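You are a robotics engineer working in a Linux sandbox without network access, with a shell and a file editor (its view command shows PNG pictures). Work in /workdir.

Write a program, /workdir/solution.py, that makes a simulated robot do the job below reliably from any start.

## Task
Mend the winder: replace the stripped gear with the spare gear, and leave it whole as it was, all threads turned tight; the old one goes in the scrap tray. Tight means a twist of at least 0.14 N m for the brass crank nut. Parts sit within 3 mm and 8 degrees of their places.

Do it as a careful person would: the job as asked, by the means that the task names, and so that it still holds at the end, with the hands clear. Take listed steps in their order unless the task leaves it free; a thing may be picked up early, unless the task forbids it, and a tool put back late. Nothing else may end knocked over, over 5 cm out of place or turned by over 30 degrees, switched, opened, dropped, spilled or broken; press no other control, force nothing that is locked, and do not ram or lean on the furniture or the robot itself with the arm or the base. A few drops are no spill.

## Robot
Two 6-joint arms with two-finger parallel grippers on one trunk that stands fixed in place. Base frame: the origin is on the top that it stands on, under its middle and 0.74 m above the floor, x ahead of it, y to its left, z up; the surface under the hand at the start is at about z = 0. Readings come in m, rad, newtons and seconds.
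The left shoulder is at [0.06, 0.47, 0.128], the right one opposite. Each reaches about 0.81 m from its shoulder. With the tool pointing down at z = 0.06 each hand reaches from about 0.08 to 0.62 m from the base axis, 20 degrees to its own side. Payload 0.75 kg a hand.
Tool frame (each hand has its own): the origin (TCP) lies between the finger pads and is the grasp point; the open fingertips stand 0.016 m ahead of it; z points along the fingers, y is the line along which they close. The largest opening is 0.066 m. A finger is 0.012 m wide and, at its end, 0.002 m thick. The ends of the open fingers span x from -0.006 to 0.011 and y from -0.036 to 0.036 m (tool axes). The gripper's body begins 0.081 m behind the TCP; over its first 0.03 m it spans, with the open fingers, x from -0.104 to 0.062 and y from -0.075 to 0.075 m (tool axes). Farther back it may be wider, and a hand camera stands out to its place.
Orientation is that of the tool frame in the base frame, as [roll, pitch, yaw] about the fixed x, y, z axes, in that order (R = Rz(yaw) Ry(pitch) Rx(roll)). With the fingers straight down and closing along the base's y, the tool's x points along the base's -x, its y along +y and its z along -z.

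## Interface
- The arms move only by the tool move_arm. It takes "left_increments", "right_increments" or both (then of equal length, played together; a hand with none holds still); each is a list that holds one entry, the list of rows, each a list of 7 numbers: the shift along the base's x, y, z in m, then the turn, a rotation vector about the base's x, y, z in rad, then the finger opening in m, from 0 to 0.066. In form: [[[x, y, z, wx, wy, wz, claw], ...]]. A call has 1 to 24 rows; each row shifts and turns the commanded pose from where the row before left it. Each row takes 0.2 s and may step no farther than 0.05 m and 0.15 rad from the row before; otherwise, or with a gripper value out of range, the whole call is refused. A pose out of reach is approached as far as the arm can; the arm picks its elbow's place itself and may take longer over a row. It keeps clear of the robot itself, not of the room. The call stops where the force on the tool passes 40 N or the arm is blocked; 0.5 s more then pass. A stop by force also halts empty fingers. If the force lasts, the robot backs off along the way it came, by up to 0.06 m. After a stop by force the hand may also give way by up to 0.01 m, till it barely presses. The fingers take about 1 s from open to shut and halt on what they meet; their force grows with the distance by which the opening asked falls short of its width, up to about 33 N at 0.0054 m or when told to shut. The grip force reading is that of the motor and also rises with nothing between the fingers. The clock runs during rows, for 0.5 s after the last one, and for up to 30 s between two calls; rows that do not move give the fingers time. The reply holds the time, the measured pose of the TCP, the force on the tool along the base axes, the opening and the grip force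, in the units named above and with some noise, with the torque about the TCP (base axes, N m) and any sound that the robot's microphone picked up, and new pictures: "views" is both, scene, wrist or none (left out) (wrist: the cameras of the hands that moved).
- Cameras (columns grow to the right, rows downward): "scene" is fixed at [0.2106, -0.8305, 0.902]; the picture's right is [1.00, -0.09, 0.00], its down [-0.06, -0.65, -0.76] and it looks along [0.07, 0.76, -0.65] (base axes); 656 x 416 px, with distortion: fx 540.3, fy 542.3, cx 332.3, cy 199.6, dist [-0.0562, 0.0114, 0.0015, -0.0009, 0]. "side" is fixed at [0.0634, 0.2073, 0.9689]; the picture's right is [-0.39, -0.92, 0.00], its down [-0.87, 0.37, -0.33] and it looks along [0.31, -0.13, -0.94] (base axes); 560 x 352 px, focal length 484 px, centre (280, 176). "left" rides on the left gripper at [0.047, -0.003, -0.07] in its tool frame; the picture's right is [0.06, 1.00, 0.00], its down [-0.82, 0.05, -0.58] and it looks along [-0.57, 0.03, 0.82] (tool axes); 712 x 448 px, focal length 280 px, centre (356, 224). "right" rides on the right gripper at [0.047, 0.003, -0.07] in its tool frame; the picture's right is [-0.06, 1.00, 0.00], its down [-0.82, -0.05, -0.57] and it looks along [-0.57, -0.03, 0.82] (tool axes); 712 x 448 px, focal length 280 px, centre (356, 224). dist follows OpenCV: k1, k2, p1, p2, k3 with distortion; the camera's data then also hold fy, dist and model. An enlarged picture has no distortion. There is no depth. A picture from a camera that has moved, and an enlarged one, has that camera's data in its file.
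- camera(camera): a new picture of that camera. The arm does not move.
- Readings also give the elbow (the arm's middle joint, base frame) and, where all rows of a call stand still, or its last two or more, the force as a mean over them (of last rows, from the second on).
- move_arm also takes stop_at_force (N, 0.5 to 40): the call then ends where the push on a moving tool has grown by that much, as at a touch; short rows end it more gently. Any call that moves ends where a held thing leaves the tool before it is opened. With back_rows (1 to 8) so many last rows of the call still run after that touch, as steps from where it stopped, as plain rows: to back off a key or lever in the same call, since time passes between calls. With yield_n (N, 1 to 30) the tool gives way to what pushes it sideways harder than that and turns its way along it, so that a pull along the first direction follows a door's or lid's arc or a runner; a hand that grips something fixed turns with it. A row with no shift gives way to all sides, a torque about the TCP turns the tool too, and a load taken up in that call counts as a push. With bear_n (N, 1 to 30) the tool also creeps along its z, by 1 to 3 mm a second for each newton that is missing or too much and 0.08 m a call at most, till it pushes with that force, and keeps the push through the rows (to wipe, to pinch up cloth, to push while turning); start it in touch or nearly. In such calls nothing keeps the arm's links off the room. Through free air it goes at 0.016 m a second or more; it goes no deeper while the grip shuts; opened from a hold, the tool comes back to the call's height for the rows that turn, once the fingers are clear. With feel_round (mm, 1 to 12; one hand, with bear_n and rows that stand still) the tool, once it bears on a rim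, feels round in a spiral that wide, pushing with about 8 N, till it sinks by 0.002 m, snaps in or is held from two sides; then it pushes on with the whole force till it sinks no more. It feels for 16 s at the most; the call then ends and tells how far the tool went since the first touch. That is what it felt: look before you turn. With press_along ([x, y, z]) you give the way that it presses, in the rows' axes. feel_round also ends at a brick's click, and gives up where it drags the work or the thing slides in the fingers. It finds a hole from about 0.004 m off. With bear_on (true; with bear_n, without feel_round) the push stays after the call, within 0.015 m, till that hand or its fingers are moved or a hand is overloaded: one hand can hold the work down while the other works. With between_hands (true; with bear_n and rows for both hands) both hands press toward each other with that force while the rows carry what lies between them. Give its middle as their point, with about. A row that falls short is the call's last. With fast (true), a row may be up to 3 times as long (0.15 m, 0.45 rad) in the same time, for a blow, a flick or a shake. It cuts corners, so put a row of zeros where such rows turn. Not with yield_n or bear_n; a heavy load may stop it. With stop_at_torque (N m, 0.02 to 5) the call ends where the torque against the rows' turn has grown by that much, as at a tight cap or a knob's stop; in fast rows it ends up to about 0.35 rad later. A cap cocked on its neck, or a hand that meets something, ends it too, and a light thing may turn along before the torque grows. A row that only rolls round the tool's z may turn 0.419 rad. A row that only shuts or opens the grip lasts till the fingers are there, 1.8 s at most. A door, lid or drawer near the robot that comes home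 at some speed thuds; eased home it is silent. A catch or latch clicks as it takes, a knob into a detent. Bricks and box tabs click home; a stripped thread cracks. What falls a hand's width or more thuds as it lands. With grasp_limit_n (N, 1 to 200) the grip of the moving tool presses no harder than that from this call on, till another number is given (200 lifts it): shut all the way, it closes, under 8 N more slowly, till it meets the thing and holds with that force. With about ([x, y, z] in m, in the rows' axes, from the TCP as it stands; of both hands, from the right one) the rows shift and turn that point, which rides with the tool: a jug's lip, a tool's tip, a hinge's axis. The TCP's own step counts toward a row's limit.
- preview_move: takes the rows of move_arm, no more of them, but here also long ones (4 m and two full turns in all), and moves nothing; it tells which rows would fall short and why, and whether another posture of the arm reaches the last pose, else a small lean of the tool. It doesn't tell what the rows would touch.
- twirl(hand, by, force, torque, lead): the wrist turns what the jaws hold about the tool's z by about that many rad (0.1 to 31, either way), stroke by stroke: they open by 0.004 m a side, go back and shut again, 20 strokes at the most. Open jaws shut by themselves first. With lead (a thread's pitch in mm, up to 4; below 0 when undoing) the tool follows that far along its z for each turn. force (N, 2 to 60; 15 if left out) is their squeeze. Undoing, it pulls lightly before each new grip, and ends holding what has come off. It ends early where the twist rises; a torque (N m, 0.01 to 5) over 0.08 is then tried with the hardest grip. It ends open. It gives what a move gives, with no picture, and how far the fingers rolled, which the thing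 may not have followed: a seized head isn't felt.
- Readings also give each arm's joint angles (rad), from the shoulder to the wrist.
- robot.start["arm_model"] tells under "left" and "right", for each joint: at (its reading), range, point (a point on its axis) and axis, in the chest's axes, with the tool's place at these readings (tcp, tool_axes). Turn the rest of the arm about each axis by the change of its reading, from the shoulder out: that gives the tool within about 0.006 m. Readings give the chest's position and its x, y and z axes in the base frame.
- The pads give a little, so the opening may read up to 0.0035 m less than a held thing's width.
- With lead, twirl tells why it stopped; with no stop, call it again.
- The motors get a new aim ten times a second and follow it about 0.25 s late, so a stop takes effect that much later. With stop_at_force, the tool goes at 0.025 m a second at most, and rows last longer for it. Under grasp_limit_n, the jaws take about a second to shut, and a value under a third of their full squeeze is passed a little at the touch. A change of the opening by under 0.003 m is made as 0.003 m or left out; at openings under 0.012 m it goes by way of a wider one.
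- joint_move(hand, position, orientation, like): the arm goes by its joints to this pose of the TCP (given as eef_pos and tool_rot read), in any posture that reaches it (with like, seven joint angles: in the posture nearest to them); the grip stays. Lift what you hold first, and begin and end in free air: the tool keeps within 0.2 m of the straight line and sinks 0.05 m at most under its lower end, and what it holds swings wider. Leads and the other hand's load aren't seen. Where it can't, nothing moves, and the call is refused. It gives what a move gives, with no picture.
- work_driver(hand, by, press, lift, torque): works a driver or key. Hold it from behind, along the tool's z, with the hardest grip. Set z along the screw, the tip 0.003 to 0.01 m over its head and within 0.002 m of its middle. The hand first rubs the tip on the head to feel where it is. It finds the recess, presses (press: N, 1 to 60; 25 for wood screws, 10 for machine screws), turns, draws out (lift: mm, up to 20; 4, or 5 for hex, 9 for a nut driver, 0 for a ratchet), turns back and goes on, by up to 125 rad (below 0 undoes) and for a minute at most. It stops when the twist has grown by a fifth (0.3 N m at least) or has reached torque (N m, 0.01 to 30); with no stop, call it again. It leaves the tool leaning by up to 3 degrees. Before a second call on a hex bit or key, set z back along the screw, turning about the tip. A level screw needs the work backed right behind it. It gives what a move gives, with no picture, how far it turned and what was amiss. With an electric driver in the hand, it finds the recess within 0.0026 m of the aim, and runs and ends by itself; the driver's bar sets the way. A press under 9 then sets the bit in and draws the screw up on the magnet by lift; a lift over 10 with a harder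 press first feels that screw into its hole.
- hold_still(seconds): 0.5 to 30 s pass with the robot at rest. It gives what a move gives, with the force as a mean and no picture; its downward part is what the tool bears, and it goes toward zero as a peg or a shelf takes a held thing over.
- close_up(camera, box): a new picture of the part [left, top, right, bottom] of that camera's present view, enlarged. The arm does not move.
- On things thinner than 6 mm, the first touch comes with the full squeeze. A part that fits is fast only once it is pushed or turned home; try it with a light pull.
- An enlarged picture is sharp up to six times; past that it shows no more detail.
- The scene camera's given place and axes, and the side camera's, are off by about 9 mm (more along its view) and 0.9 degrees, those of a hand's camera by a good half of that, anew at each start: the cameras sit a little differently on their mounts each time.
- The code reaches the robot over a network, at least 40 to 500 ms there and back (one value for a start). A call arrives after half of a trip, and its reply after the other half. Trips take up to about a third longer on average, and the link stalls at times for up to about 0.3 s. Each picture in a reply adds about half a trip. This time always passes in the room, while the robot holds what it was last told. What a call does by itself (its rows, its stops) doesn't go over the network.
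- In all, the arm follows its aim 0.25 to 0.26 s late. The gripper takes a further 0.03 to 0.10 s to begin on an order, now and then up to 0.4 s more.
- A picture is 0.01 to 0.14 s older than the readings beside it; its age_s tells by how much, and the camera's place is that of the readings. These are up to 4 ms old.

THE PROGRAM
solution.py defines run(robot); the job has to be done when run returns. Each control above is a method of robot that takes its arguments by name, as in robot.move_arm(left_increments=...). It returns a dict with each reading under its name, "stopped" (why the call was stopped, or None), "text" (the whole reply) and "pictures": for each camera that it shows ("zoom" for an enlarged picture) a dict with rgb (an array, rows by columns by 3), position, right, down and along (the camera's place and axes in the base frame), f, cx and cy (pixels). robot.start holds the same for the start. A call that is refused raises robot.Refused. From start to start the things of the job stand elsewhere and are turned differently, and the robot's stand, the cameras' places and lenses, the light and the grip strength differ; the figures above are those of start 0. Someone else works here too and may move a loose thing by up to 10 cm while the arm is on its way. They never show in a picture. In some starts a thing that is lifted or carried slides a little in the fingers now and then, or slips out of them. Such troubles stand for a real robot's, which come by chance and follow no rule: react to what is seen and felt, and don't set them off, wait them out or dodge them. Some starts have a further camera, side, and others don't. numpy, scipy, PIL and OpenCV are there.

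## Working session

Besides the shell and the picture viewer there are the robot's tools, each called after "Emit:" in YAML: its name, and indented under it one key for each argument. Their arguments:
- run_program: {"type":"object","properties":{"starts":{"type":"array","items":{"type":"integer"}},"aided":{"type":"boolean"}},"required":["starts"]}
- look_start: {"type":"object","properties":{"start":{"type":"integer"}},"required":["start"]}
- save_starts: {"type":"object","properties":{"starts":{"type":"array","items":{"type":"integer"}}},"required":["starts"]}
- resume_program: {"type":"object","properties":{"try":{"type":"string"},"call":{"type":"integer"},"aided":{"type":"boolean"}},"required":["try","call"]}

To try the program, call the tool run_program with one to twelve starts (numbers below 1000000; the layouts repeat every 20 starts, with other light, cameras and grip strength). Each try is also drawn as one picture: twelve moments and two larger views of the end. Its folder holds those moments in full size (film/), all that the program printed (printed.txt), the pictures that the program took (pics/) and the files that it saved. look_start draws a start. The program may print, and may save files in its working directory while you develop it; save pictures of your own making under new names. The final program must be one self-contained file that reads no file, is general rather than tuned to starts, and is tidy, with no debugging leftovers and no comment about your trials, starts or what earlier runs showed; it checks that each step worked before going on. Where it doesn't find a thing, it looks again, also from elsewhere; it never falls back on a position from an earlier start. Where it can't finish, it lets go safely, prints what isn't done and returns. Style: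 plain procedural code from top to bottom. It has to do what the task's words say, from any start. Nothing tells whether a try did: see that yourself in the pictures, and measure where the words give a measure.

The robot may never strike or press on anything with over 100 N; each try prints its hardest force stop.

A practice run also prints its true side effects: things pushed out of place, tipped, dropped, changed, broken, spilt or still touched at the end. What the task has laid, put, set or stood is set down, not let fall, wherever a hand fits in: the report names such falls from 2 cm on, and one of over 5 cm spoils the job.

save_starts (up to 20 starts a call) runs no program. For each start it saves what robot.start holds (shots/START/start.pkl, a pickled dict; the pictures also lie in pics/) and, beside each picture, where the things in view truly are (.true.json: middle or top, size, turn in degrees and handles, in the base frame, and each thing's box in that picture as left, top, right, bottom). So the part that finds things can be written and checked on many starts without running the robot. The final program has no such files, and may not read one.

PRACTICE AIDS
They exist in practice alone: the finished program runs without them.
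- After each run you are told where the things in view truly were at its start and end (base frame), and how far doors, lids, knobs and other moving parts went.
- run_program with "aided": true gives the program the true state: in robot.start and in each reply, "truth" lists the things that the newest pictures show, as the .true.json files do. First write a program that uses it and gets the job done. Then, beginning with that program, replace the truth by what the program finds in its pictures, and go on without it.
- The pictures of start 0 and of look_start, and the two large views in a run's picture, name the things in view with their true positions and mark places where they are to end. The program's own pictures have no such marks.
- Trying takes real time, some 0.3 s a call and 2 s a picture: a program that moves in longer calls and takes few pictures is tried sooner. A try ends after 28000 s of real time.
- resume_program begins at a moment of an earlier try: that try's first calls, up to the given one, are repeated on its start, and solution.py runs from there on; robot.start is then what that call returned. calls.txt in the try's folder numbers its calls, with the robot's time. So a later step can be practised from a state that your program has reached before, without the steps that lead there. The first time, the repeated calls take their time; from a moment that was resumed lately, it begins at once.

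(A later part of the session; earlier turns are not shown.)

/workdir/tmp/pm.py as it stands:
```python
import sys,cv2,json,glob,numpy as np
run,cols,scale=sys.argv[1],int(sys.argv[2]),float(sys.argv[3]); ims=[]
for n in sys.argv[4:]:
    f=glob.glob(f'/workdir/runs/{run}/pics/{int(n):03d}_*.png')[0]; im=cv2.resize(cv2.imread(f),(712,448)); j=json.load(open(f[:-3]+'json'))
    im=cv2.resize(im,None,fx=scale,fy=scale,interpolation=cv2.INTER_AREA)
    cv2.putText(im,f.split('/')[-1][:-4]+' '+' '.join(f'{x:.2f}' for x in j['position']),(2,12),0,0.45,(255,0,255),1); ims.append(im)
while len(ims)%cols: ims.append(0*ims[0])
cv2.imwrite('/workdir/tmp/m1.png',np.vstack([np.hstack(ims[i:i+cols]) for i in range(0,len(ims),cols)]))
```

```bash
cd /workdir; python3 tmp/pm.py 047_start97 3 0.7 430 431 434 435 447 450 453 458 462 471 477 489 501 505 509; cat dev/p6_handle.py
```

```text
from p5_room import *
#---8<---

# ---------------------------------------------------------------- finding a part however it lies

FREE = np.array([0.01] * 3 + [0.3] * 3)


def unlike(colours, others):
    """How far colours lie apart, light and shade counting little."""
    r, g, b = np.moveaxis(np.log((colours + 25.0) / (others + 25.0)), -1, 0)
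    return np.sqrt((r - g) ** 2 + (b - g) ** 2 + 0.018 * (r + g + b) ** 2)


def evidence(view, item, others, pixels):
    """How much better each solid's colour suits each pixel than its surroundings' does, and how deep one sees there."""
    width = min(int(2.5 * bounds(item)[1] * view.f / view.T[2, 3]), 120)
    seen, around = sample(view.soft, pixels), sample(cv2.medianBlur(view.rgb, 2 * width + 1), pixels)
    shown, depth = cast(view, others, pixels)
    unknown = np.where(depth < 9, 0.8, 0.4) * ~is_mat(seen)
    plain = np.minimum(np.minimum(unlike(seen, around), unlike(seen, palette_of(others)[shown])), unknown)
    own = unlike(seen, palette_of([item])[:-1, None])
    clear = (depth + 0.025) * (inside(view, pixels) & ~behind_fingers(view, pixels))
    return np.maximum((plain - own) / (plain + own + 0.05), -0.3), clear


def likely_places(views, item, others, points, chances):
    """Those of a grid of points where the views agree best that something has the part's colours."""
    total, count, size = 0, 2, bounds(item)[1]
    for view in views:
        rows, columns = np.mgrid[:view.rgb.shape[0]:2, :view.rgb.shape[1]:2]
        votes, clear = evidence(view, item, others, np.column_stack([columns.ravel(), rows.ravel()]))
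        votes, pixels = np.maximum(votes[0], 0.4 * votes.max(0)), project(view, points)
        i = np.ravel_multi_index(np.rint(pixels.T[::-1] / 2).astype(int), rows.shape, 'clip').T
        shown = inside(view, pixels) & (apply(inv(view.T), points)[..., 2] < clear[i])
        total, count = total + shown * votes[i], count + shown
    score, places = chances * gaussian_filter(np.maximum(total / count, 0), min(size / 0.015, 3), mode='constant'), []
    for _ in range(3):
        places.append(points.reshape(-1, 3)[np.argmax(score)])
        note('  place', (places[-1] * 1e3).round(), score.max().round(3))  #DEV
        score[np.linalg.norm(points[..., :2] - places[-1][:2], axis=-1) < 1.5 * size] = 0
    return places


def aloft(points, floor):
    """How far the lowest of the points lies over a map of heights."""
    return np.min(points[:, 2] - floor[cells_of(points)])


def patches_round(views, item, others, place):
    """For each view, a grid of pixels round the place, with the evidence for the part there."""
    patches = []
    for view in views:
        half = view.f * (bounds(item)[1] + 0.015) / norm(place - view.T[:3, 3])
        pixels = project(view, place) + half * (np.mgrid[:30, :30].reshape(2, -1).T / 14.5 - 1)
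        patches.append((view, pixels, *evidence(view, item, others, pixels)))
    return patches


def colour_score(item, patches):
    """How many pixels of its own colours the part covers, less those of other colours."""
    score = 0
    for view, pixels, votes, clear in patches:
        shown, depth = cast(view, [item], pixels)
        score += votes[shown % len(votes), np.arange(len(shown))] @ (depth < np.minimum(clear, 9))
    return score


def likely_poses(item, patches, place, floor):
    """Poses near the place in which the part's colours suit the patches best, and the best one's score."""
    def tried(T):
        item.T = T @ upright(*-middle)
        return Record(T=T, score=colour_score(item, patches) + 1e4 * min(aloft(apply(item.T, points), floor), 0))

    (middle, size), points, chance = bounds(item), part_points(item), np.random.default_rng(0)
    trials = [tried(pose(rot, place + chance.normal(size=3) * size / 6)) for rot in Rotation.random(800, 0).as_matrix()]
    for count, stride in ((50, 1.0), (20, 0.8), (12, 0.5), (8, 0.25)):
        trials = sorted(trials, key=lambda trial: -trial.score)[:count]
        for i in list(range(count)) * 40:
            step = chance.normal(size=6) * stride * np.repeat([size / 6, 0.3], 3) * (chance.random(6) < 0.6)
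            trials[i] = max(trials[i], tried(moved(trials[i].T, step)), key=lambda trial: trial.score)
    note('  poses', [(round(t.score), mm(t.T)) for t in sorted(trials, key=lambda trial: -trial.score)[:3]])  #DEV
    return [trial.T @ upright(*-middle) for trial in trials], max(trial.score for trial in trials)


def best_fit(views, item, others, poses, slack, within, doubt=lambda: 0):
    """Fit the part from each of these poses and keep the best fit; gives its share of edges, less the doubt."""
    fits = []
    for item.T in poses:
        share = fit_shape(views, [item], others, slack, within)
        fits.append((share - doubt(), item.T))
    note('  fits', [(round(float(s), 2), mm(T)) for s, T in sorted(fits, key=lambda fit: -fit[0])[:3]])  #DEV
    share, item.T = max(fits, key=lambda fit: fit[0])
    return share


def fit_any_way(views, item, others, poses, doubt):
    """Fit the part from these poses, and the best one again flipped and turned about its stem."""
    pivot, knob, within = part_points(item).mean(0), item.stems[0].point, max(0.005, bounds(item)[1] / 7)
    flips = [pose(rot, pivot - rot @ pivot) for rot in turn(np.pi * np.eye(4, 3))]
    spins = [upright(*knob, yaw) @ upright(*-knob) for yaw in ROUND[1:]]
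    best_fit(views, item, others, [T @ flip for T in poses for flip in flips[::3]], FREE, within, doubt)
    return best_fit(views, item, others, [item.T @ change for change in flips + spins], FREE, 0.005, doubt)


def fit_at(shop, item, views, place, guesses):
    """Fit the part to close views of the place; a pose is in doubt where it is sunk, aloft or wrong in colour."""
    def doubt():
        points = apply(item.T, part_points(item))
        return (np.interp(aloft(points, floor), [-0.006, -0.0015], [0.5, 0])
                + np.interp(aloft(points, tops), [0.0015, 0.004], [0, 0.15])
                + max(min(score, 60) - colour_score(item, patches), 0) / 300)

    others = standing(shop, [item])
    tops = np.maximum(shop.ground, heights_of(others))
    floor = np.maximum(shop.ground, cv2.erode(tops, np.ones((7, 7))))
    patches = patches_round(views[::2], item, others + [shop.scrap], place)
    (poses, score), level = likely_poses(item, patches, place, floor), floor[cells_of(place)]
    if level > TRAY_FLOOR:
        poses += [upright(*place[:2], level, yaw) @ upright(-item.stems[0].point[0]) for yaw in ROUND[::2]]
    return fit_any_way(views, item, others, guesses + poses, doubt)


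# ---------------------------------------------------------------- finding things

HOVER = 0.045
PADS_MIDDLE = 0.003
UNSEEN = 0.3
SEEN = 0.45
SURE = 0.62
ASKEW = 0.12
TOPPLED = 0.5
HOPELESS = 200
NEAR = np.array([0.001, 0.001, 1e-5, 1e-5, 1e-5, 0.005])
LOOSE = np.array([0.01, 0.01, 0.004, 0.03, 0.03, 0.3])
FIXED = np.full(6, 1e-6)
SLIDING = np.array([0.004, 0.0005, 0.004, 0.02, 0.12, 0.03])


def on_winder(shop):
    return [item for item in shop.items if item.place == 'winder']


def in_the_way(shop, arm, but):
    """The things that may hide these from the hand's camera."""
    return standing(shop, but) + [item for item in [arm.held] if item is not None and all(item is not b for b in but)]


def look_closely(arm, item):
    view, (middle, size) = look(arm), bounds(item)
    return [view] if size > 0.067 else [view, enlarge(arm, view, apply(item.T, middle), size + 0.008)]


def nearest_arm(arms, point):
    return min(arms, key=lambda arm: span(arm, fingers_down(point, 0.0)))


def survey(shop, turned=0.0):
    """Views of the whole bench from above, each empty hand taking its own side."""
    views, lookouts = [], ((0.3, 0.42, 0.0), (0.42, 0.2, 0.0), (0.3, 0.1, -0.8), (0.18, 0.14, -0.8), (0.21, 0.32, 0.0))
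    for arm in [arm for arm in shop.arms if arm.held is None]:
        side, arm.claw = side_of(arm), WIDE
        for x, y, heading in lookouts:
            travel(shop, arm, fingers_down([x, y * side, 0.25], (heading + turned) * side))
            views.append(look(arm))
    return views


def look_around(shop, point, size=None):
    """Views of the point from three sides, by the nearest empty hand; with a size, an enlarged one follows each."""
    arm = nearest_arm([arm for arm in shop.arms if arm.held is None], point)
    arm.claw, views = WIDE, []
    for heading in bearing(arm, upright(*point)) + np.array([-1.2, 0, 1.2]):
        outward = (apply(upright(*point, heading), [-0.07, 0, 0]) - arm.points[1]) * [1, 1, 0]
        place = arm.points[1] + np.clip(norm(outward), 0.24, 0.5) * unit(outward)
        travel(shop, arm, fingers_down([*place[:2], 0.2], heading))
        views.append(look(arm))
        views += [enlarge(arm, views[-1], point, size)] if size else []
    return views


def levels_of(item):
    """The heights at which a thing can stand: on the mat, in a tray, on the winder or on its seat."""
    return {0.0, 0.005, 0.016, 0.026, 0.036, item.seat[2, 3]} if hasattr(item, 'seat') else {0.0}


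def fit_resting(views, group, others, within=0.006):
    """Fit the group to the views; it is taken to stand upright on a known level unless that is plainly wrong."""
    lead = group[0]
    share = fit_shape(views, group, others, LOOSE, within)
    level = min(levels_of(lead), key=lambda z: abs(z - lead.T[2, 3]))
    note('  free', lead.name, round(share, 2), mm(lead.T))  #DEV
    if abs(level - lead.T[2, 3]) < 0.003 and tilt_of(lead.T) < 0.07:
        shift_group(group, upright(*lead.T[:2, 3], level, yaw_of(lead.T)))
        share = fit_shape(views, group, others, RESTING, 0.002)
    return share


def find_part(shop, item, views, near, radius):
    """Look closely at the likeliest places for a part, which may lie in any pose; tells whether it was found."""
    others, (middle, size), was, seat = standing(shop, [item]), bounds(item), item.T, seat_of(shop, item)
    on_shank = [raised(seat, height) for height in np.linspace(0, item.entries[0], 3)]
    guesses = [(best_fit(views, item, others, on_shank, FREE, 0.006), item.T)]
    item.T = upright(0, 0, TRAY_FLOOR / 2, yaw_of(was))
    guesses.append((find_shape(views, [item], others, near, radius), item.T))
    note('  upright', [(round(s, 2), mm(T)) for s, T in guesses])  #DEV
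    places = [apply(T, middle) for share, T in sorted(guesses, key=lambda guess: -guess[0]) if share > SEEN]
    points = BENCH[:, :, None] + np.outer(np.arange(0.004, 0.11, CELL), UP)
    chances = 1 / (1 + (shop.obstacles / 0.03) ** 2) / (1 + np.sum((BENCH - near)[..., :2] ** 2, -1) / radius ** 2)
    for place in places + likely_places(views, item, others + [shop.scrap], points, chances[..., None]):
        close = look_around(shop, place, size + 0.02)
        if fit_at(shop, item, close, place, [T for _, T in guesses] + on_shank + [was]) > SURE:
            if item is shop.cone and tilt_of(item.T) < ASKEW:
                item.T = item.T @ upright(yaw=yaw_of(was) - yaw_of(item.T))
            fit_resting(close, [item], others, 0.002)
            off = gap(item.T, seat)
            mounted = norm(off[:2]) < 0.008 and off[2] < item.entries[0] + 0.002 and tilt_of(item.T) < ASKEW
            item.place = 'winder' if mounted else 'bench'
            return True
    return False


def look_for(shop, lead):
    """Find a thing that is not where it was: near that place first, then all over the bench."""
    group, was = on_winder(shop) if lead is shop.base else [lead], lead.T.copy()
    near = apply(was, bounds(lead)[0])
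    views = look_around(shop, near)
    for attempt, radius in enumerate((0.14, 0.3, 0.5)):
        views += survey(shop, 0.5 * attempt - 0.5) if attempt else []
        note('look_for', lead.name, attempt, mm(was))  #DEV
        if hasattr(lead, 'seat'):
            found = find_part(shop, lead, views, near, radius)
        else:
            found = find_shape(views, group, standing(shop, group), near, radius) > SEEN
        if found:
            return
        shift_group(group, was)
    raise Failed(f'the {lead.name} cannot be found')


def sight(shop, arm, group, views, slack=None, within=0.006):
    """Measure where the group stands; where it is not seen there, it has to be looked for."""
    lead, was, others = group[0], group[0].T.copy(), in_the_way(shop, arm, group)
    if slack is None:
        share = fit_resting(views, group, others, within)
    else:
        share = fit_shape(views, group, others, slack, within)
    note('sight', lead.name, round(share, 2), views[0].exact, mm(lead.T), 'd', mm(gap(lead.T, was)))  #DEV
    if share < SEEN:
        shift_group(group, was)
        shop.lost = lead
        raise Mishap(f'the {lead.name} is not where it was')


def sight_winder(shop, arm, view, slack):
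    """Measure where the winder stands, and then its cover and its base each by itself, as the cover has play."""
    sight(shop, arm, on_winder(shop), [view], slack)
    for item in (shop.cover, shop.base) if shop.cover.place == 'winder' else ():
        fit_shape([view], [item], in_the_way(shop, arm, [item]), NEAR, 0.003)
    note('    apart', mm(shop.base.T), mm(inv(shop.base.T) @ shop.cover.T), mm(inv(shop.base.T) @ shop.large.T))  #DEV


def sight_part(shop, arm, item):
    views = look_closely(arm, item)
    if item.place == 'winder':
        sight_winder(shop, arm, views[0], RESTING)
    on_thread = item is shop.nut and item.place == 'winder'
    sight(shop, arm, [item], views, LOOSE * [1, 1, 1, 0.01, 0.01, 0.01] if on_thread else None)


# ---------------------------------------------------------------- taking and putting

def seat_of(shop, item):
    """The part's pose on the winder; the cone and the crank take the turn of their square shanks."""
    carrier = {'cone': shop.pinion, 'crank': shop.large}.get(item.name, shop.base)
    return upright(*(shop.base.T @ item.seat)[:3, 3], yaw_of(carrier.T))


def grasp_of(item, heading, ahead=0.0015):
    """The grip pose in the part's frame, the part lying this far from the last joint's axis toward the pads' middle."""
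    return fingers_down(item.grasp + apply(upright(yaw=heading), [ahead, 0, 0]), heading)


def stem_grasps(item, stem):
    """Grasps across a stem, with their costs and widths; the hand should point from the part's top and bite deep."""
    leans = np.outer(np.arange(stem.leans[0], stem.leans[1] + 0.01, 0.07), [1, -1]).ravel()
    bites = np.array([-0.002, 0.001, 0.004])
    hands = np.array([fingers_down(np.zeros(3), 0.0, lean) @ upright(-PADS_MIDDLE, 0, bite)
                      for lean in leans for bite in bites])
    grasps = np.vstack([upright(*stem.point, heading) @ hands for heading in stem.headings])
    costs = np.tile(np.subtract.outer(6 * np.abs(leans), 400 * bites).ravel(), len(stem.headings))
    _, aslant, rising, _ = (item.T @ grasps)[:, 2].T
    usable = (rising < -0.66) & (np.abs(aslant) < 0.7)
    return grasps[usable], (5 + costs + 30 * np.abs(aslant))[usable], np.full(usable.sum(), stem.width)


def best_grasp(shop, arm, item):
    """The grasp that suits the part where it lies and, if it fits in one turn only, on its seat.

    A part that has toppled or is hemmed in is taken by a stem, and a grasp that has failed is shunned."""
    grasps = np.array([grasp_of(item, heading) for heading in item.headings])
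    room, widths = room_around(shop, [item]), np.full(len(grasps), item.width)
    costs = awkwardness(arm, room, seat_of(shop, item) @ grasps, item.opening) * (item.symmetry > np.pi)
    costs += HOPELESS * (tilt_of(item.T) > TOPPLED) - costs.min()
    if item.place == 'bench':
        choices = [(grasps, costs, widths)] + [stem_grasps(item, stem) for stem in item.stems]
        grasps, costs, widths = map(np.concatenate, zip(*choices))
        costs += 10 * collisions(room_around(shop, [item], lowest=0.03), item.T @ grasps, item.opening)
        for failed in item.failed:
            apart = (item.T @ grasps - failed)[:, :3] / [0.6, 0.6, 0.6, 0.01]
            costs += 6 * np.exp(-np.sum(apart ** 2, (1, 2)))
    costs += awkwardness(arm, room, item.T @ grasps, item.opening)
    best = np.argmin(costs)
    return Record(T=grasps[best], cost=costs[best], width=widths[best])


def taker_of(shop, arm, item):
    """The hand to pick the part up: this one, unless the other one gets at it much better."""
    point = apply(item.T, item.grasp)
    able = [hand for hand in shop.arms if reaches(hand, point)] or [nearest_arm(shop.arms, point)]
    return min(able, key=lambda hand: best_grasp(shop, hand, item).cost + 8 * (hand is not arm))


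def approach(shop, arm, item, grasp):
    """Bring the open fingers round the part, measuring on the way where it is."""
    def short_by(distance):
        return item.T @ grasp @ upright(z=-distance)

    arm.claw = item.opening
    for _ in range(3):
        travel(shop, arm, short_by(HOVER))
        sight_part(shop, arm, item)
        if norm(gap(short_by(HOVER), grip_pose(arm))[:2]) < 0.012:
            break
    move(arm, short_by(HOVER - 0.012), 0.01, dwell=0, relax=False, learn=False)
    move(arm, short_by(0.001), 0.008)
    settle(arm, short_by(0))


def cover_is_lifted(shop, arm):
    """Whether the cover has come up with a part that should have slid off its shank."""
    cover, was = shop.cover, shop.cover.T
    share = fit_shape([look(arm)], [cover], in_the_way(shop, arm, [cover]), LOOSE, 0.008)
    change, cover.T = gap(cover.T, was), was
    note('cover lifted?', round(share, 2), mm(change))  #DEV
    return share < 0.35 or change[2] > 0.004 or norm(change[3:5]) > 0.06


def pick_up(shop, arm, item, width):
    """Take the part that lies between the open fingers, and lift it straight off what it sits on."""
    set_fingers(arm, 0.0)
    note('width', item.name, round(arm.opening * 1e3, 1))  #DEV
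    if abs(arm.opening - width) > min(0.003, 0.7 * width):
        raise Mishap(f'the fingers have missed the {item.name}')
    views, stood = look_closely(arm, item), item.T
    share = fit_resting(views, [item], standing(shop, [item]), 0.004)
    note('in fingers', item.name, round(share, 2), mm(gap(item.T, stood)))  #DEV
    if share < UNSEEN:
        item.T, shop.lost = stood, item
        raise Mishap(f'what the fingers hold is not the {item.name}')
    stood = item.T if share > SEEN else stood
    mounted, start = item.place == 'winder', grip_pose(arm)
    arm.held, arm.hold, arm.width, item.place = item, inv(views[0].T @ arm.grip) @ stood, arm.opening, 'hand'
    note('hold', item.name, mm(arm.hold))  #DEV
    move(arm, raised(start, 0.02 + mounted * item.entries[0]), 0.005)
    note('lifted', item.name, mm(gap(grip_pose(arm), start)), round(arm.opening * 1e3, 1))  #DEV
    if mounted and shop.cover.place == 'winder' and cover_is_lifted(shop, arm):
        move(arm, start, 0.004, learn=False)
        dip(arm)
        let_go(arm, 'winder', stood)
        raise Mishap(f'the {item.name} has stuck')


def check_hold(shop, arm):
    """Look at the part in the hand, and follow it if it has slid or swung between the pads."""
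    item = arm.held
    views = look_closely(arm, item)
    grip, was = views[0].T @ arm.grip, item.T.copy()
    spread = np.kron(np.eye(2), grip[:3, :3]) * SLIDING
    spread[:3, 3:] = np.cross(spread[3:, 3:].T, was[:3, 3] - grip[:3, 3]).T
    unmoved = fit_shape(views, [item], standing(shop), FIXED)
    slides, swings = np.arange(0, 0.025 if item is shop.cone else 0.009, 0.004), (0, -0.25, 0.25, -0.5, 0.5, -0.8, 0.8)
    slips = [(0, 0)] if unmoved > SURE else itertools.product(slides, swings)
    poses = [grip @ slipped(arm, slid, swung) for slid, swung in slips]
    share = best_fit(views, item, standing(shop), poses, spread @ spread.T, 0.006)
    note('check_hold', item.name, round(unmoved, 2), round(share, 2), views[0].exact, mm(gap(inv(grip) @ item.T, arm.hold)))  #DEV
    if share > max(SEEN, unmoved + 0.1):
        arm.hold = inv(grip) @ item.T
    item.T = grip @ arm.hold
    if norm(gap(item.T, was)[3:]) > ASKEW:
        raise Mishap(f'the {item.name} has swung in the fingers')
    return views


def height_over(arm, goal):
    return (grip_pose(arm) @ arm.hold)[2, 3] - goal[2, 3]


def press_down(arm, angle=0.022):
    for _ in range(5):
        if not dip(arm, angle):
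            return


def let_go(arm, place, spot):
    item, arm.held = arm.held, None
    item.T, item.place = spot, place
    set_fingers(arm, item.opening)
    move(arm, grip_pose(arm) @ upright(z=-HOVER), 0.008)


def set_down(shop, arm, spot):
    """Lower the held part to the spot till it stands, and let go."""
    item = arm.held
    travel(shop, arm, raised(spot, 0.02) @ inv(arm.hold))
    check_hold(shop, arm)
    move(arm, over(arm, spot @ inv(arm.hold), 0.004), 0.005)
    note('set_down', item.name, mm(spot), round(height_over(arm, spot) * 1e3, 1))  #DEV
    press_down(arm)
    note(' stands', round(height_over(arm, spot) * 1e3, 1))  #DEV
    stands = grip_pose(arm) @ arm.hold
    let_go(arm, 'bench', stands if tilt_of(spot) > ASKEW else upright(*stands[:2, 3], spot[2, 3], yaw_of(stands)))


def best_lie(arm):
    """The held part's pose on the mat: as nearly upright as the hand can lean for it, or else squarely on its side."""
    lies = np.array([fingers_down(np.zeros(3), 0.0, lean) @ arm.hold for lean in np.arange(-1.0, 1.001, 0.005)])
    lies[:, 2, 3] -= apply_each(lies, part_points(arm.held))[..., 2].min(1)
    lacking = np.maximum(0.001 - headroom(lies @ inv(arm.hold), hand_points(arm.held.opening)), 0)
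    tilts = np.arccos(np.clip(lies[:, 2, 2], -1, 1))
    lie = lies[np.argmin(np.where(tilts < 0.9, tilts, 1 + np.abs(tilts - np.pi / 2)) + 500 * lacking)]
    return lie if tilt_of(lie) > ASKEW else np.eye(4)


def park(shop, arm, item):
    spot = free_spot(shop, arm, item, arm.hold, lie=best_lie(arm))
    set_down(shop, arm, spot)
    shop.reserved.pop(item.name, None)
    shop.lost = item if tilt_of(spot) > ASKEW else None


def pass_on(shop, arm, item):
    set_down(shop, arm, free_spot(shop, arm, item, arm.hold, other_arm(shop, arm)))


def easiest_turn(shop, arm, spot):
    """Of the turns in which the held part fits the spot, the one that suits the arm best."""
    spots = [spot @ upright(yaw=yaw) for yaw in np.arange(0, 6.2, arm.held.symmetry)]
    return spots[easiest(arm, room_around(shop), [T @ inv(arm.hold) for T in spots], arm.held.opening)]


def put_in_scrap(shop, arm, item):
    spot = easiest_turn(shop, arm, raised(shop.scrap.T, 0.004))
    travel(shop, arm, raised(spot, 0.07) @ inv(arm.hold))
    sight(shop, arm, [shop.scrap], [look(arm)], RESTING, 0.012)
    set_down(shop, arm, pose(spot[:3, :3], shop.scrap.T[:3, 3] + 0.004 * UP))
    sight_part(shop, arm, item)
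    if norm(gap(item.T, shop.scrap.T)[:2]) > 0.025:
        raise Mishap('the stripped gear is not in the scrap tray')


def lower_onto(arm, seat, wiggle):
    """Lower the held part over each pin or shank in turn and press it down; tells whether nothing was in its way."""
    for height in arm.held.entries:
        start = over(arm, raised(seat, height) @ inv(arm.hold), 0.003)
        move(arm, raised(start, 0.001), 0.006)
        settle(arm, start, 0.0005, 0.008)
        note(' entry', mm(inv(seat) @ grip_pose(arm) @ arm.hold))  #DEV
        going = True
        while height_over(arm, seat) > max(height - 0.004, 0.0018):
            if not going:
                note(' blocked', mm(inv(seat) @ grip_pose(arm) @ arm.hold))  #DEV
                return False
            going = dip(arm) or dip(arm, wiggle=wiggle)
        note(' in', mm(inv(seat) @ grip_pose(arm) @ arm.hold))  #DEV
    if height_over(arm, seat) > 0.004:
        move(arm, over(arm, seat @ inv(arm.hold), 0.002), 0.003, learn=False)
        note(' down', mm(inv(seat) @ grip_pose(arm) @ arm.hold))  #DEV
    press_down(arm, 0.028)
    note(' pressed', mm(inv(seat) @ grip_pose(arm) @ arm.hold))  #DEV
    return True


def fit_on(shop, arm, item):
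    """Put the held part on its seat, trying a little to each side where it does not go on."""
    turned = inv(seat_of(shop, item)) @ easiest_turn(shop, arm, seat_of(shop, item))
    above = upright(z=item.entries[0] + 0.02)
    lookout = upright(0.11, 0, 0.09) if item is shop.cover else above
    for x, y, yaw in ((0, 0, 0), (0, 0, 0), (1, 0, 1), (-1, 0, -1), (0, 1, 2), (0, -1, -2), (0, 0, 3)):
        travel(shop, arm, seat_of(shop, item) @ turned @ lookout @ inv(arm.hold))
        sight_winder(shop, arm, check_hold(shop, arm)[0], NEAR)
        seat = seat_of(shop, item) @ turned @ upright(0.001 * x, 0.001 * y, 0, 0.25 * yaw * (item is shop.cone))
        if lookout is not above:
            travel(shop, arm, seat @ above @ inv(arm.hold))
            check_hold(shop, arm)
        if lower_onto(arm, seat, 0.015 if item is shop.cover else 0.12):
            check_hold(shop, arm)
            note('seated?', item.name, mm(inv(seat) @ item.T))  #DEV
            if item.T[2, 3] - seat[2, 3] < 0.003:
                break
        move(arm, seat @ above @ inv(arm.hold), 0.004)
    else:
        park(shop, arm, item)
        raise Mishap(f'the {item.name} does not go on')
    let_go(arm, 'winder', upright(*item.T[:2, 3], seat[2, 3], yaw_of(item.T)))
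    sight_part(shop, arm, item)
    miss = gap(item.T, seat_of(shop, item))
    note('after', item.name, mm(miss))  #DEV
    if norm(miss[:3]) > 0.0028 or tilt_of(item.T) > 0.07:
        raise Mishap(f'the {item.name} is not on its seat')


def back_off(shop, arm):
    """Open a hand that holds nothing, and take it up out of the way."""
    item = arm.held
    if has_dropped(arm):
        item.T, item.place, arm.held, shop.lost = grip_pose(arm) @ arm.hold, None, None, item
    if grip_pose(arm)[2, 3] < 0.16:
        if arm.held is None and arm.claw == 0:
            set_fingers(arm, arm.opening + 0.012)
        move(arm, raised(grip_pose(arm), HOVER), 0.008)


def recover(shop):
    for arm in shop.arms:
        back_off(shop, arm)
    if shop.lost is not None:
        look_for(shop, shop.lost)
        shop.lost = None


def map_anew(shop):
    """Map the bench again, as the blue tray or some other thing may have been moved."""
    views, was = survey(shop), shop.tray.T
    if find_shape(views, [shop.tray], standing(shop), was[:2, 3], 0.2) < SURE:
        shop.tray.T = was
    note('map anew', mm(was), mm(shop.tray.T))  #DEV
    map_bench(shop, views)


def persist(shop, step, *args):
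    """Do a step, and after a mishap do it anew."""
    for attempt in range(13):
        try:
            if attempt:
                recover(shop)
            if attempt in (3, 6, 9) and all(arm.held is None for arm in shop.arms):
                map_anew(shop)
            return step(shop, *args)
        except Mishap as mishap:
            print(f'{mishap}; trying again')
            note('MISHAP', mishap)  #DEV
    raise Failed('it has gone wrong too often')


def carry(shop, arm, item, put):
    """Fetch the part and put it away with this hand; the other hand passes it over where it lies out of reach."""
    if arm.held is None:
        helper = other_arm(shop, arm)
        if helper.held is item or taker_of(shop, arm, item) is helper:
            persist(shop, carry, helper, item, pass_on)
        grasp = best_grasp(shop, arm, item)
        note('grasp', arm.name, item.name, round(grasp.cost, 1), mm(grasp.T), mm(item.T @ grasp.T))  #DEV
        if grasp.cost > HOPELESS:
            raise Failed(f'the {item.name} cannot be taken as it lies')
        item.failed.append(item.T @ grasp.T)
        approach(shop, arm, item, grasp.T)
        pick_up(shop, arm, item, grasp.width)
        item.failed.clear()
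    if tilt_of(arm.hold) < np.pi - ASKEW or norm(apply(arm.hold, item.grasp)) > 0.02:
        park(shop, arm, item)
        raise Mishap(f'the {item.name} lay askew in the fingers')
    put(shop, arm, item)
```

View /workdir/tmp/m1.png

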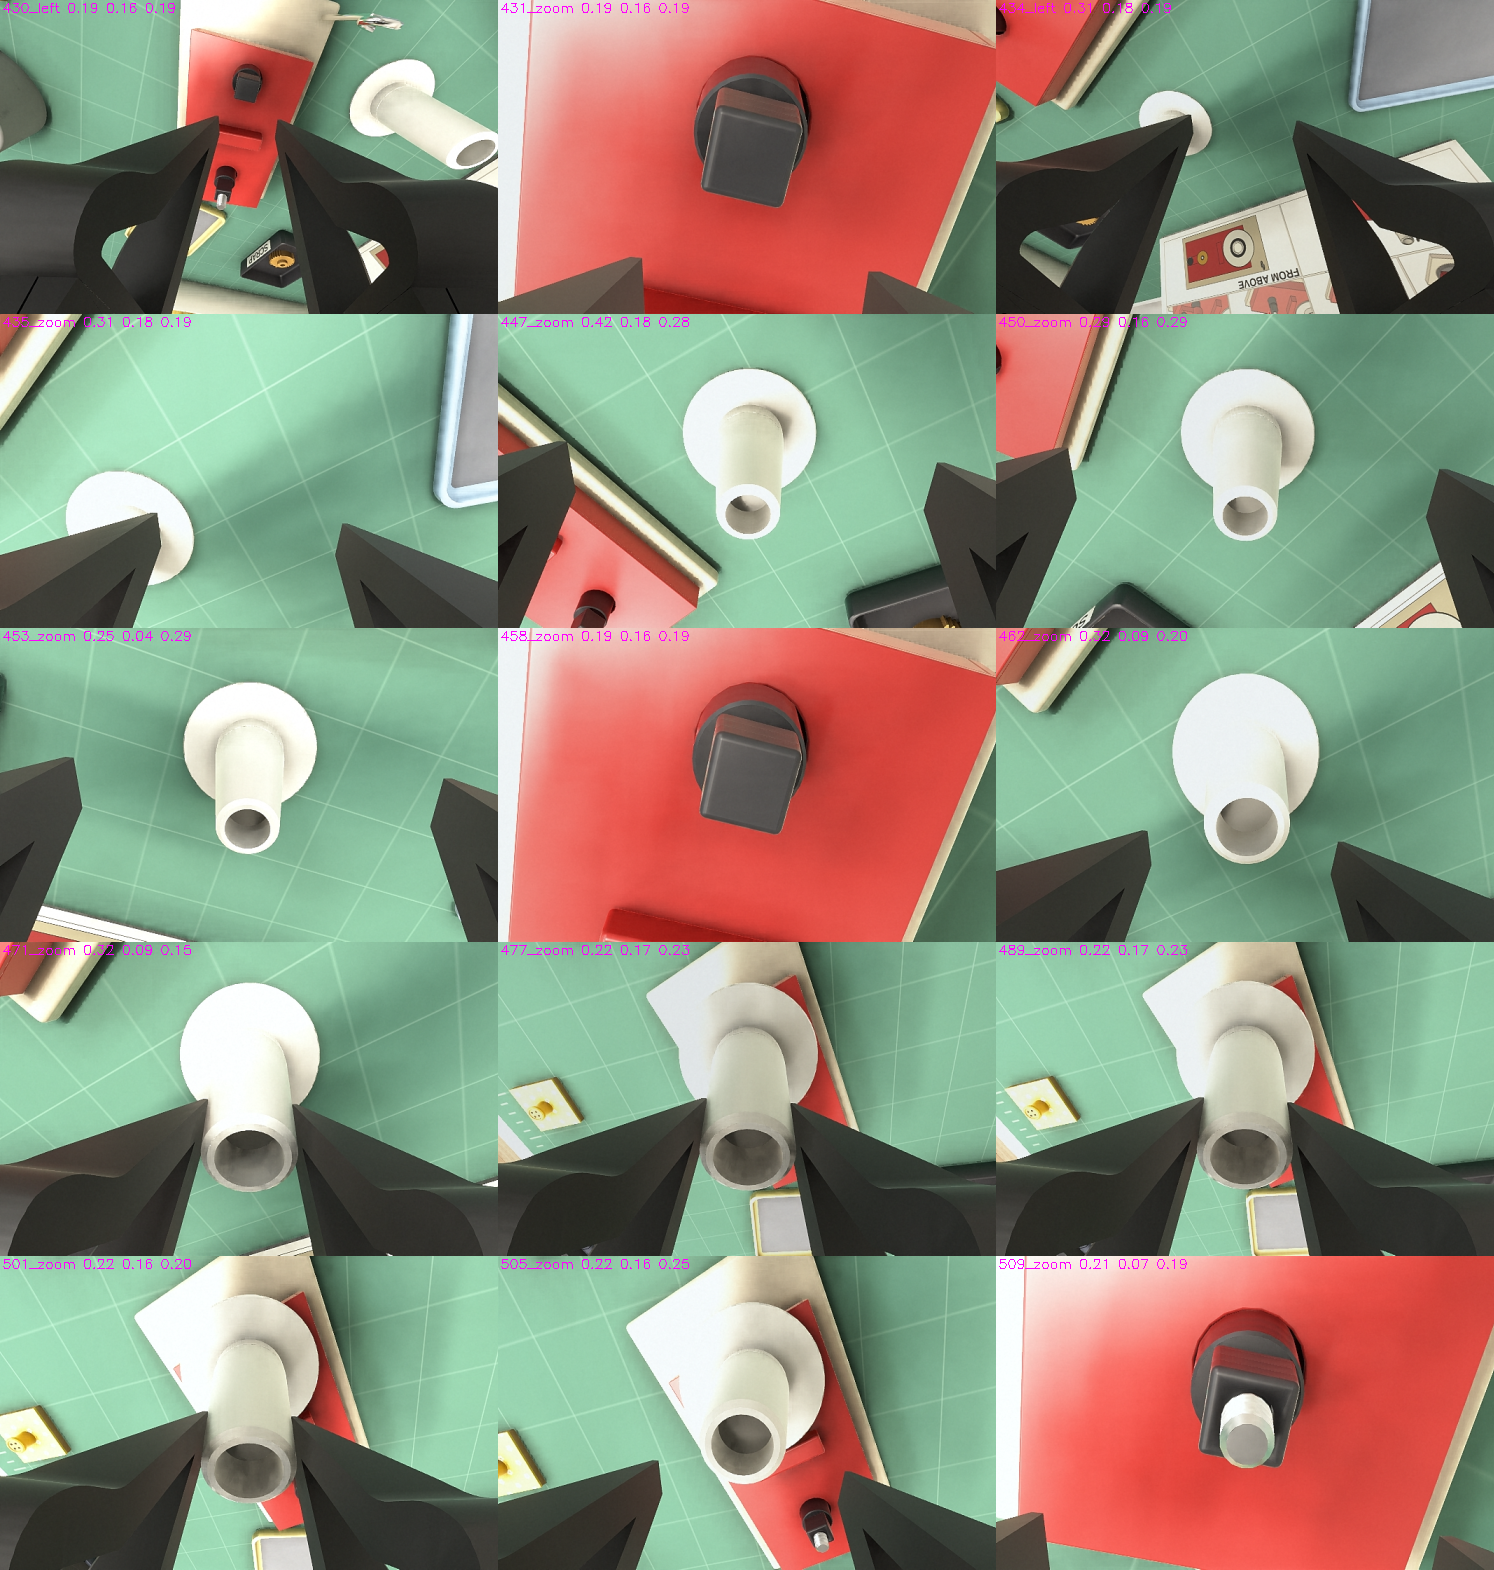

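```bash
cd /workdir; for s in 89 90 91 92 93 94 95 96 97 98 99 100; do echo "== $s"; cat runs/047_start$s/printed.txt; done; ls runs/047_start100/pics/*.png | awk -F/ '{print $NF}' | tr '\n' ' '
```

```text
== 89
the left arm was stopped: stopped in row 4 (left hand): the held thing left the tool; the commanded pose is now the measured one; trying again
the left arm was stopped: stopped in row 7 (left hand): the force on the tool passed its limit at 40 N (the readings are from after the stop); the commanded pose is now the measured one; trying again
the nut is not where it was; trying again
the left arm was stopped: stopped in row 4 (left hand): the force on the tool passed its limit at 40 N (the readings are from after the stop); the commanded pose is now the measured one; trying again
something is in the way of the left hand; trying again
the left arm was stopped: stopped in row 6 (left hand): the held thing left the tool; the commanded pose is now the measured one; trying again
the left arm was stopped: stopped in row 7 (left hand): the force on the tool passed its limit at 40 N (the readings are from after the stop); the commanded pose is now the measured one; trying again
the left arm was stopped: stopped in row 8 (left hand): the force on the tool passed its limit at 40 N (the readings are from after the stop); the commanded pose is now the measured one; trying again
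the nut is not where it was; trying again
the nut lay askew in the fingers; trying again
the left arm was stopped: stopped in row 4 (left hand): the force on the tool passed its limit at 40 N (the readings are from after the stop); the commanded pose is now the measured one; trying again
the left arm was stopped: stopped in row 3 (left hand): the force on the tool passed its limit at 43 N (the readings are from after the stop); the commanded pose is now the measured one; trying again
the left arm was stopped: stopped in row 5 (left hand): the force on the tool passed its limit at 40 N (the readings are from after the stop); the commanded pose is now the measured one; trying again
Stopping, because it has gone wrong too often. Not done: take the nut off, take the crank off, take the cone off, take the cover off, put the stripped gear in the scrap tray, fit the spare gear, fit the cover, fit the cone, fit the crank, fit the nut, tighten the nut.
== 90
the crank has swung in the fingers; trying again
the crank lay askew in the fingers; trying again
The nut has withstood a twist of 0.28 N m.
The winder is mended, and the stripped gear is in the scrap tray.
== 91
The nut has withstood a twist of 0.27 N m.
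The winder is mended, and the stripped gear is in the scrap tray.
== 92
the stripped gear is not where it was; trying again
The nut has withstood a twist of 0.31 N m.
The winder is mended, and the stripped gear is in the scrap tray.
== 93
The nut has withstood a twist of 0.18 N m.
The winder is mended, and the stripped gear is in the scrap tray.
== 94
the left arm was stopped: stopped in row 11 (left hand): the held thing left the tool; the commanded pose is now the measured one; trying again
the crank lay askew in the fingers; trying again
The nut has withstood a twist of 0.27 N m.
The winder is mended, and the stripped gear is in the scrap tray.
== 95
The nut has withstood a twist of 0.29 N m.
The winder is mended, and the stripped gear is in the scrap tray.
== 96
the nut is not where it was; trying again
The nut has withstood a twist of 0.33 N m.
The winder is mended, and the stripped gear is in the scrap tray.
== 97
the cone is not where it was; trying again
The nut has withstood a twist of 0.29 N m.
The winder is mended, and the stripped gear is in the scrap tray.
== 98
The nut has withstood a twist of 0.27 N m.
The winder is mended, and the stripped gear is in the scrap tray.
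== 99
the cover is not where it was; trying again
the right arm was stopped: stopped in row 6 (right hand): the held thing left the tool; the commanded pose is now the measured one; trying again
The nut has withstood a twist of 0.28 N m.
The winder is mended, and the stripped gear is in the scrap tray.
== 100
the left arm was stopped: stopped in row 5 (left hand): the held thing left the tool; the commanded pose is now the measured one; trying again
the cover is not where it was; trying again
the nut is not where it was; trying again
the nut lay askew in the fingers; trying again
the nut lay askew in the fingers; trying again
the nut lay askew in the fingers; trying again
The nut has withstood a twist of 0.29 N m.
The winder is mended, and the stripped gear is in the scrap tray.
000_left.png 000_right.png 000_scene.png 000_side.png 007_left.png 010_left.png 013_left.png 015_left.png 018_left.png 021_right.png 025_right.png 028_right.png 030_right.png 033_right.png 039_left.png 040_zoom.png 043_left.png 045_zoom.png 053_left.png 054_zoom.png 078_left.png 079_zoom.png 103_left.png 104_zoom.png 126_left.png 127_zoom.png 149_left.png 150_zoom.png 171_left.png 172_zoom.png 178_left.png 179_zoom.png 181_left.png 187_left.png 188_zoom.png 198_left.png 199_zoom.png 207_left.png 208_zoom.png 210_left.png 215_left.png 216_zoom.png 224_left.png 226_zoom.png 237_left.png 238_zoom.png 241_left.png 245_left.png 246_zoom.png 254_left.png 260_left.png 266_left.png 275_left.png 277_zoom.png 282_left.png 283_zoom.png 288_left.png 289_zoom.png 300_right.png 301_zoom.png 310_right.png 311_zoom.png 315_right.png 318_right.png 319_zoom.png 326_right.png 327_zoom.png 329_right.png 330_zoom.png 335_right.png 336_zoom.png 342_right.png 343_zoom.png 354_left.png 355_zoom.png 359_left.png 360_zoom.png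 365_left.png 366_zoom.png 375_left.png 376_zoom.png 379_left.png 380_zoom.png 385_left.png 395_left.png 406_right.png 409_right.png 411_right.png 417_left.png 418_zoom.png 420_left.png 421_zoom.png 423_left.png 425_zoom.png 432_right.png 438_right.png 443_right.png 454_left.png 461_right.png 463_right.png 465_right.png 467_right.png 468_zoom.png 470_right.png 471_zoom.png 473_right.png 474_zoom.png 478_right.png 485_right.png 490_right.png 501_left.png 510_left.png 515_left.png 519_left.png 536_left.png 539_left.png 542_left.png 543_zoom.png 546_left.png 547_zoom.png 553_left.png 554_zoom.png 559_left.png 560_zoom.png 568_left.png 569_zoom.png 572_left.png 573_zoom.png 576_left.png 577_zoom.png 581_left.png 582_zoom.png 587_left.png 588_zoom.png 594_left.png 595_zoom.png 607_left.png 608_zoom.png 611_left.png 612_zoom.png 617_left.png 618_zoom.png 626_left.png 627_zoom.png 634_left.png 635_zoom.png 646_left.png 647_zoom.png 650_left.png 651_zoom.png 655_left.png 657_left.png 659_left.png 662_left.png 663_zoom.png 665_left.png 666_zoom.png 668_left.png 669_zoom.png 672_left.png 673_zoom.png 678_left.png 679_zoom.png 684_left.png 685_zoom.png 698_left.png 700_left.png 702_left.png 704_left.png 705_zoom.png 707_left.png 708_zoom.png 710_left.png 711_zoom.png 716_left.png 717_zoom.png 731_left.png 732_zoom.png 738_left.png 739_zoom.png 751_left.png 753_left.png 755_left.png 757_left.png 758_zoom.png 760_left.png 761_zoom.png 763_left.png 764_zoom.png 767_left.png 769_left.png 771_left.png 773_left.png 775_left.png 780_right.png 785_right.png 787_right.png 789_right.png 791_right.png 795_left.png 796_zoom.png 804_left.png 805_zoom.png 810_left.png 811_zoom.png 820_left.png 821_zoom.png 827_left.png 828_zoom.png 833_left.png 834_zoom.png 839_left.png 840_zoom.png 843_left.png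 844_zoom.png 846_left.png 847_zoom.png 866_left.png 867_zoom.png 891_left.png 892_zoom.png 909_left.png 910_zoom.png 929_left.png 930_zoom.png 945_left.png 946_zoom.png 
```

View /workdir/runs/047_start100/film.png

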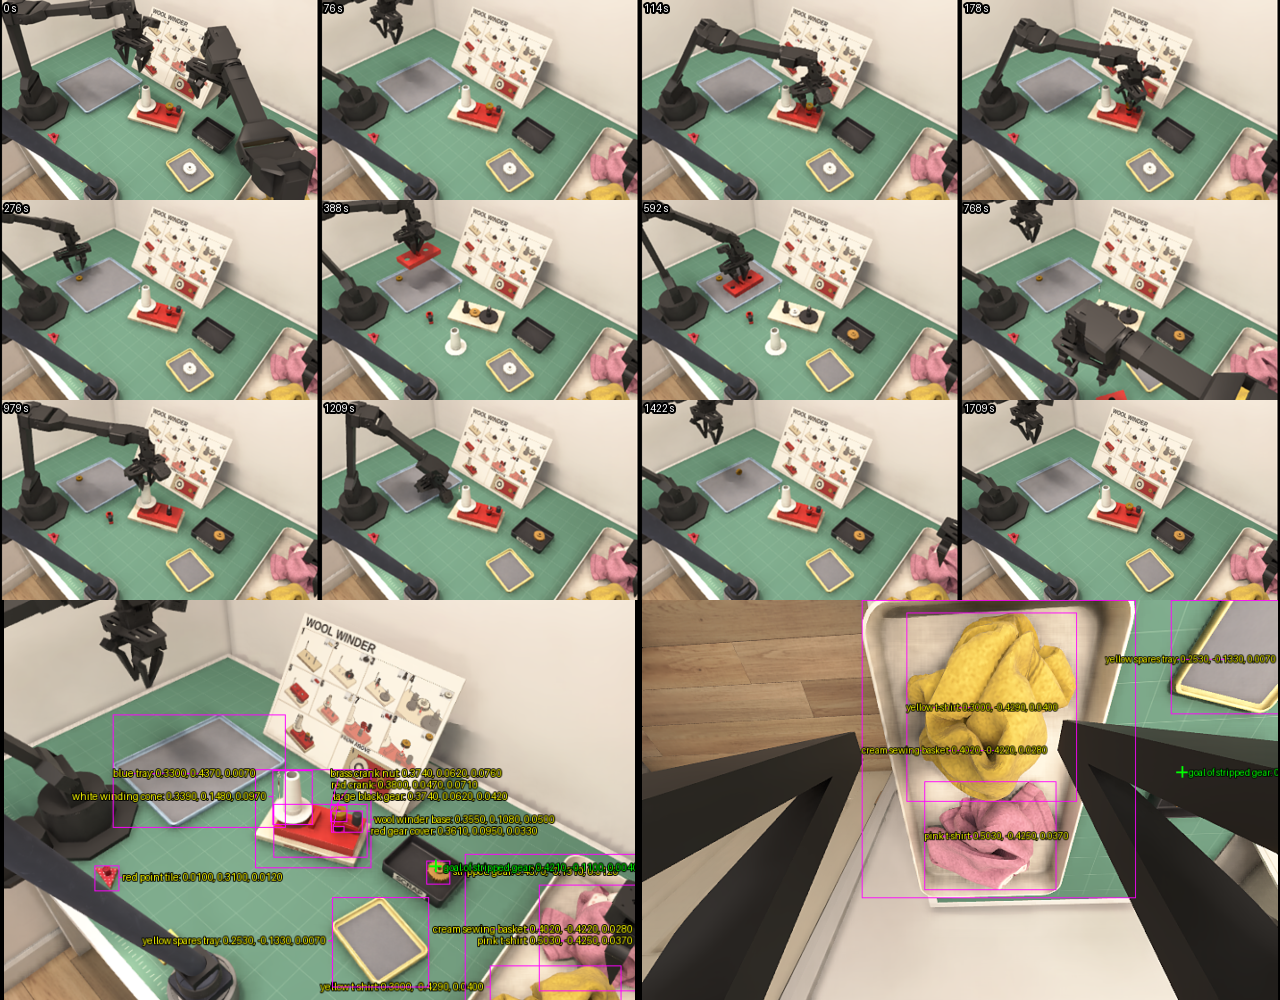

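```bash
cd /workdir; for r in 043 046 047; do for d in runs/${r}_start*; do echo "$d $(stat -c %y $d/solution.py | cut -c12-19) $(stat -c %y $d/film.png | cut -c12-19) calls $(wc -l < $d/calls.txt)"; done; done; stat -c '%n %y' tmp/final_04*.py; nproc
```

```text
runs/043_start65 12:42:32 00:00:00 calls 581
runs/043_start66 12:43:04 00:00:00 calls 611
runs/043_start67 12:43:03 00:00:00 calls 526
runs/043_start68 12:43:02 00:00:00 calls 615
runs/043_start69 12:42:12 00:00:00 calls 655
runs/043_start70 12:43:05 00:00:00 calls 536
runs/043_start71 12:42:12 00:00:00 calls 590
runs/043_start72 12:42:38 00:00:00 calls 638
runs/043_start73 12:42:12 00:00:00 calls 573
runs/043_start74 12:42:33 00:00:00 calls 549
runs/043_start75 12:42:32 00:00:00 calls 699
runs/043_start76 12:42:11 00:00:00 calls 593
runs/046_start77 16:17:06 00:00:00 calls 591
runs/046_start78 16:16:36 00:00:00 calls 699
runs/046_start79 16:17:42 00:00:00 calls 544
runs/046_start80 16:16:36 00:00:00 calls 650
runs/046_start81 16:16:35 00:00:00 calls 646
runs/046_start82 16:17:08 00:00:00 calls 583
runs/046_start83 16:17:09 00:00:00 calls 670
runs/046_start84 16:16:35 00:00:00 calls 595
runs/046_start85 16:17:42 00:00:00 calls 601
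runs/046_start86 16:17:40 00:00:00 calls 604
runs/046_start87 16:17:41 00:00:00 calls 545
runs/046_start88 16:17:07 00:00:00 calls 702
runs/047_start100 17:14:22 00:00:00 calls 906
runs/047_start89 17:13:55 00:00:00 calls 457
runs/047_start90 17:13:48 00:00:00 calls 573
runs/047_start91 17:14:50 00:00:00 calls 608
runs/047_start92 17:14:21 00:00:00 calls 620
runs/047_start93 17:13:53 00:00:00 calls 617
runs/047_start94 17:14:51 00:00:00 calls 634
runs/047_start95 17:14:21 00:00:00 calls 520
runs/047_start96 17:13:53 00:00:00 calls 603
runs/047_start97 17:14:19 00:00:00 calls 639
runs/047_start98 17:14:48 00:00:00 calls 582
runs/047_start99 17:14:53 00:00:00 calls 623
tmp/final_040.py 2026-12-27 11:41:26.185409410 +0000
tmp/final_043.py 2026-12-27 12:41:18.984808039 +0000
tmp/final_046.py 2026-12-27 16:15:49.313496169 +0000
tmp/final_047.py 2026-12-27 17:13:06.775507451 +0000
2
```

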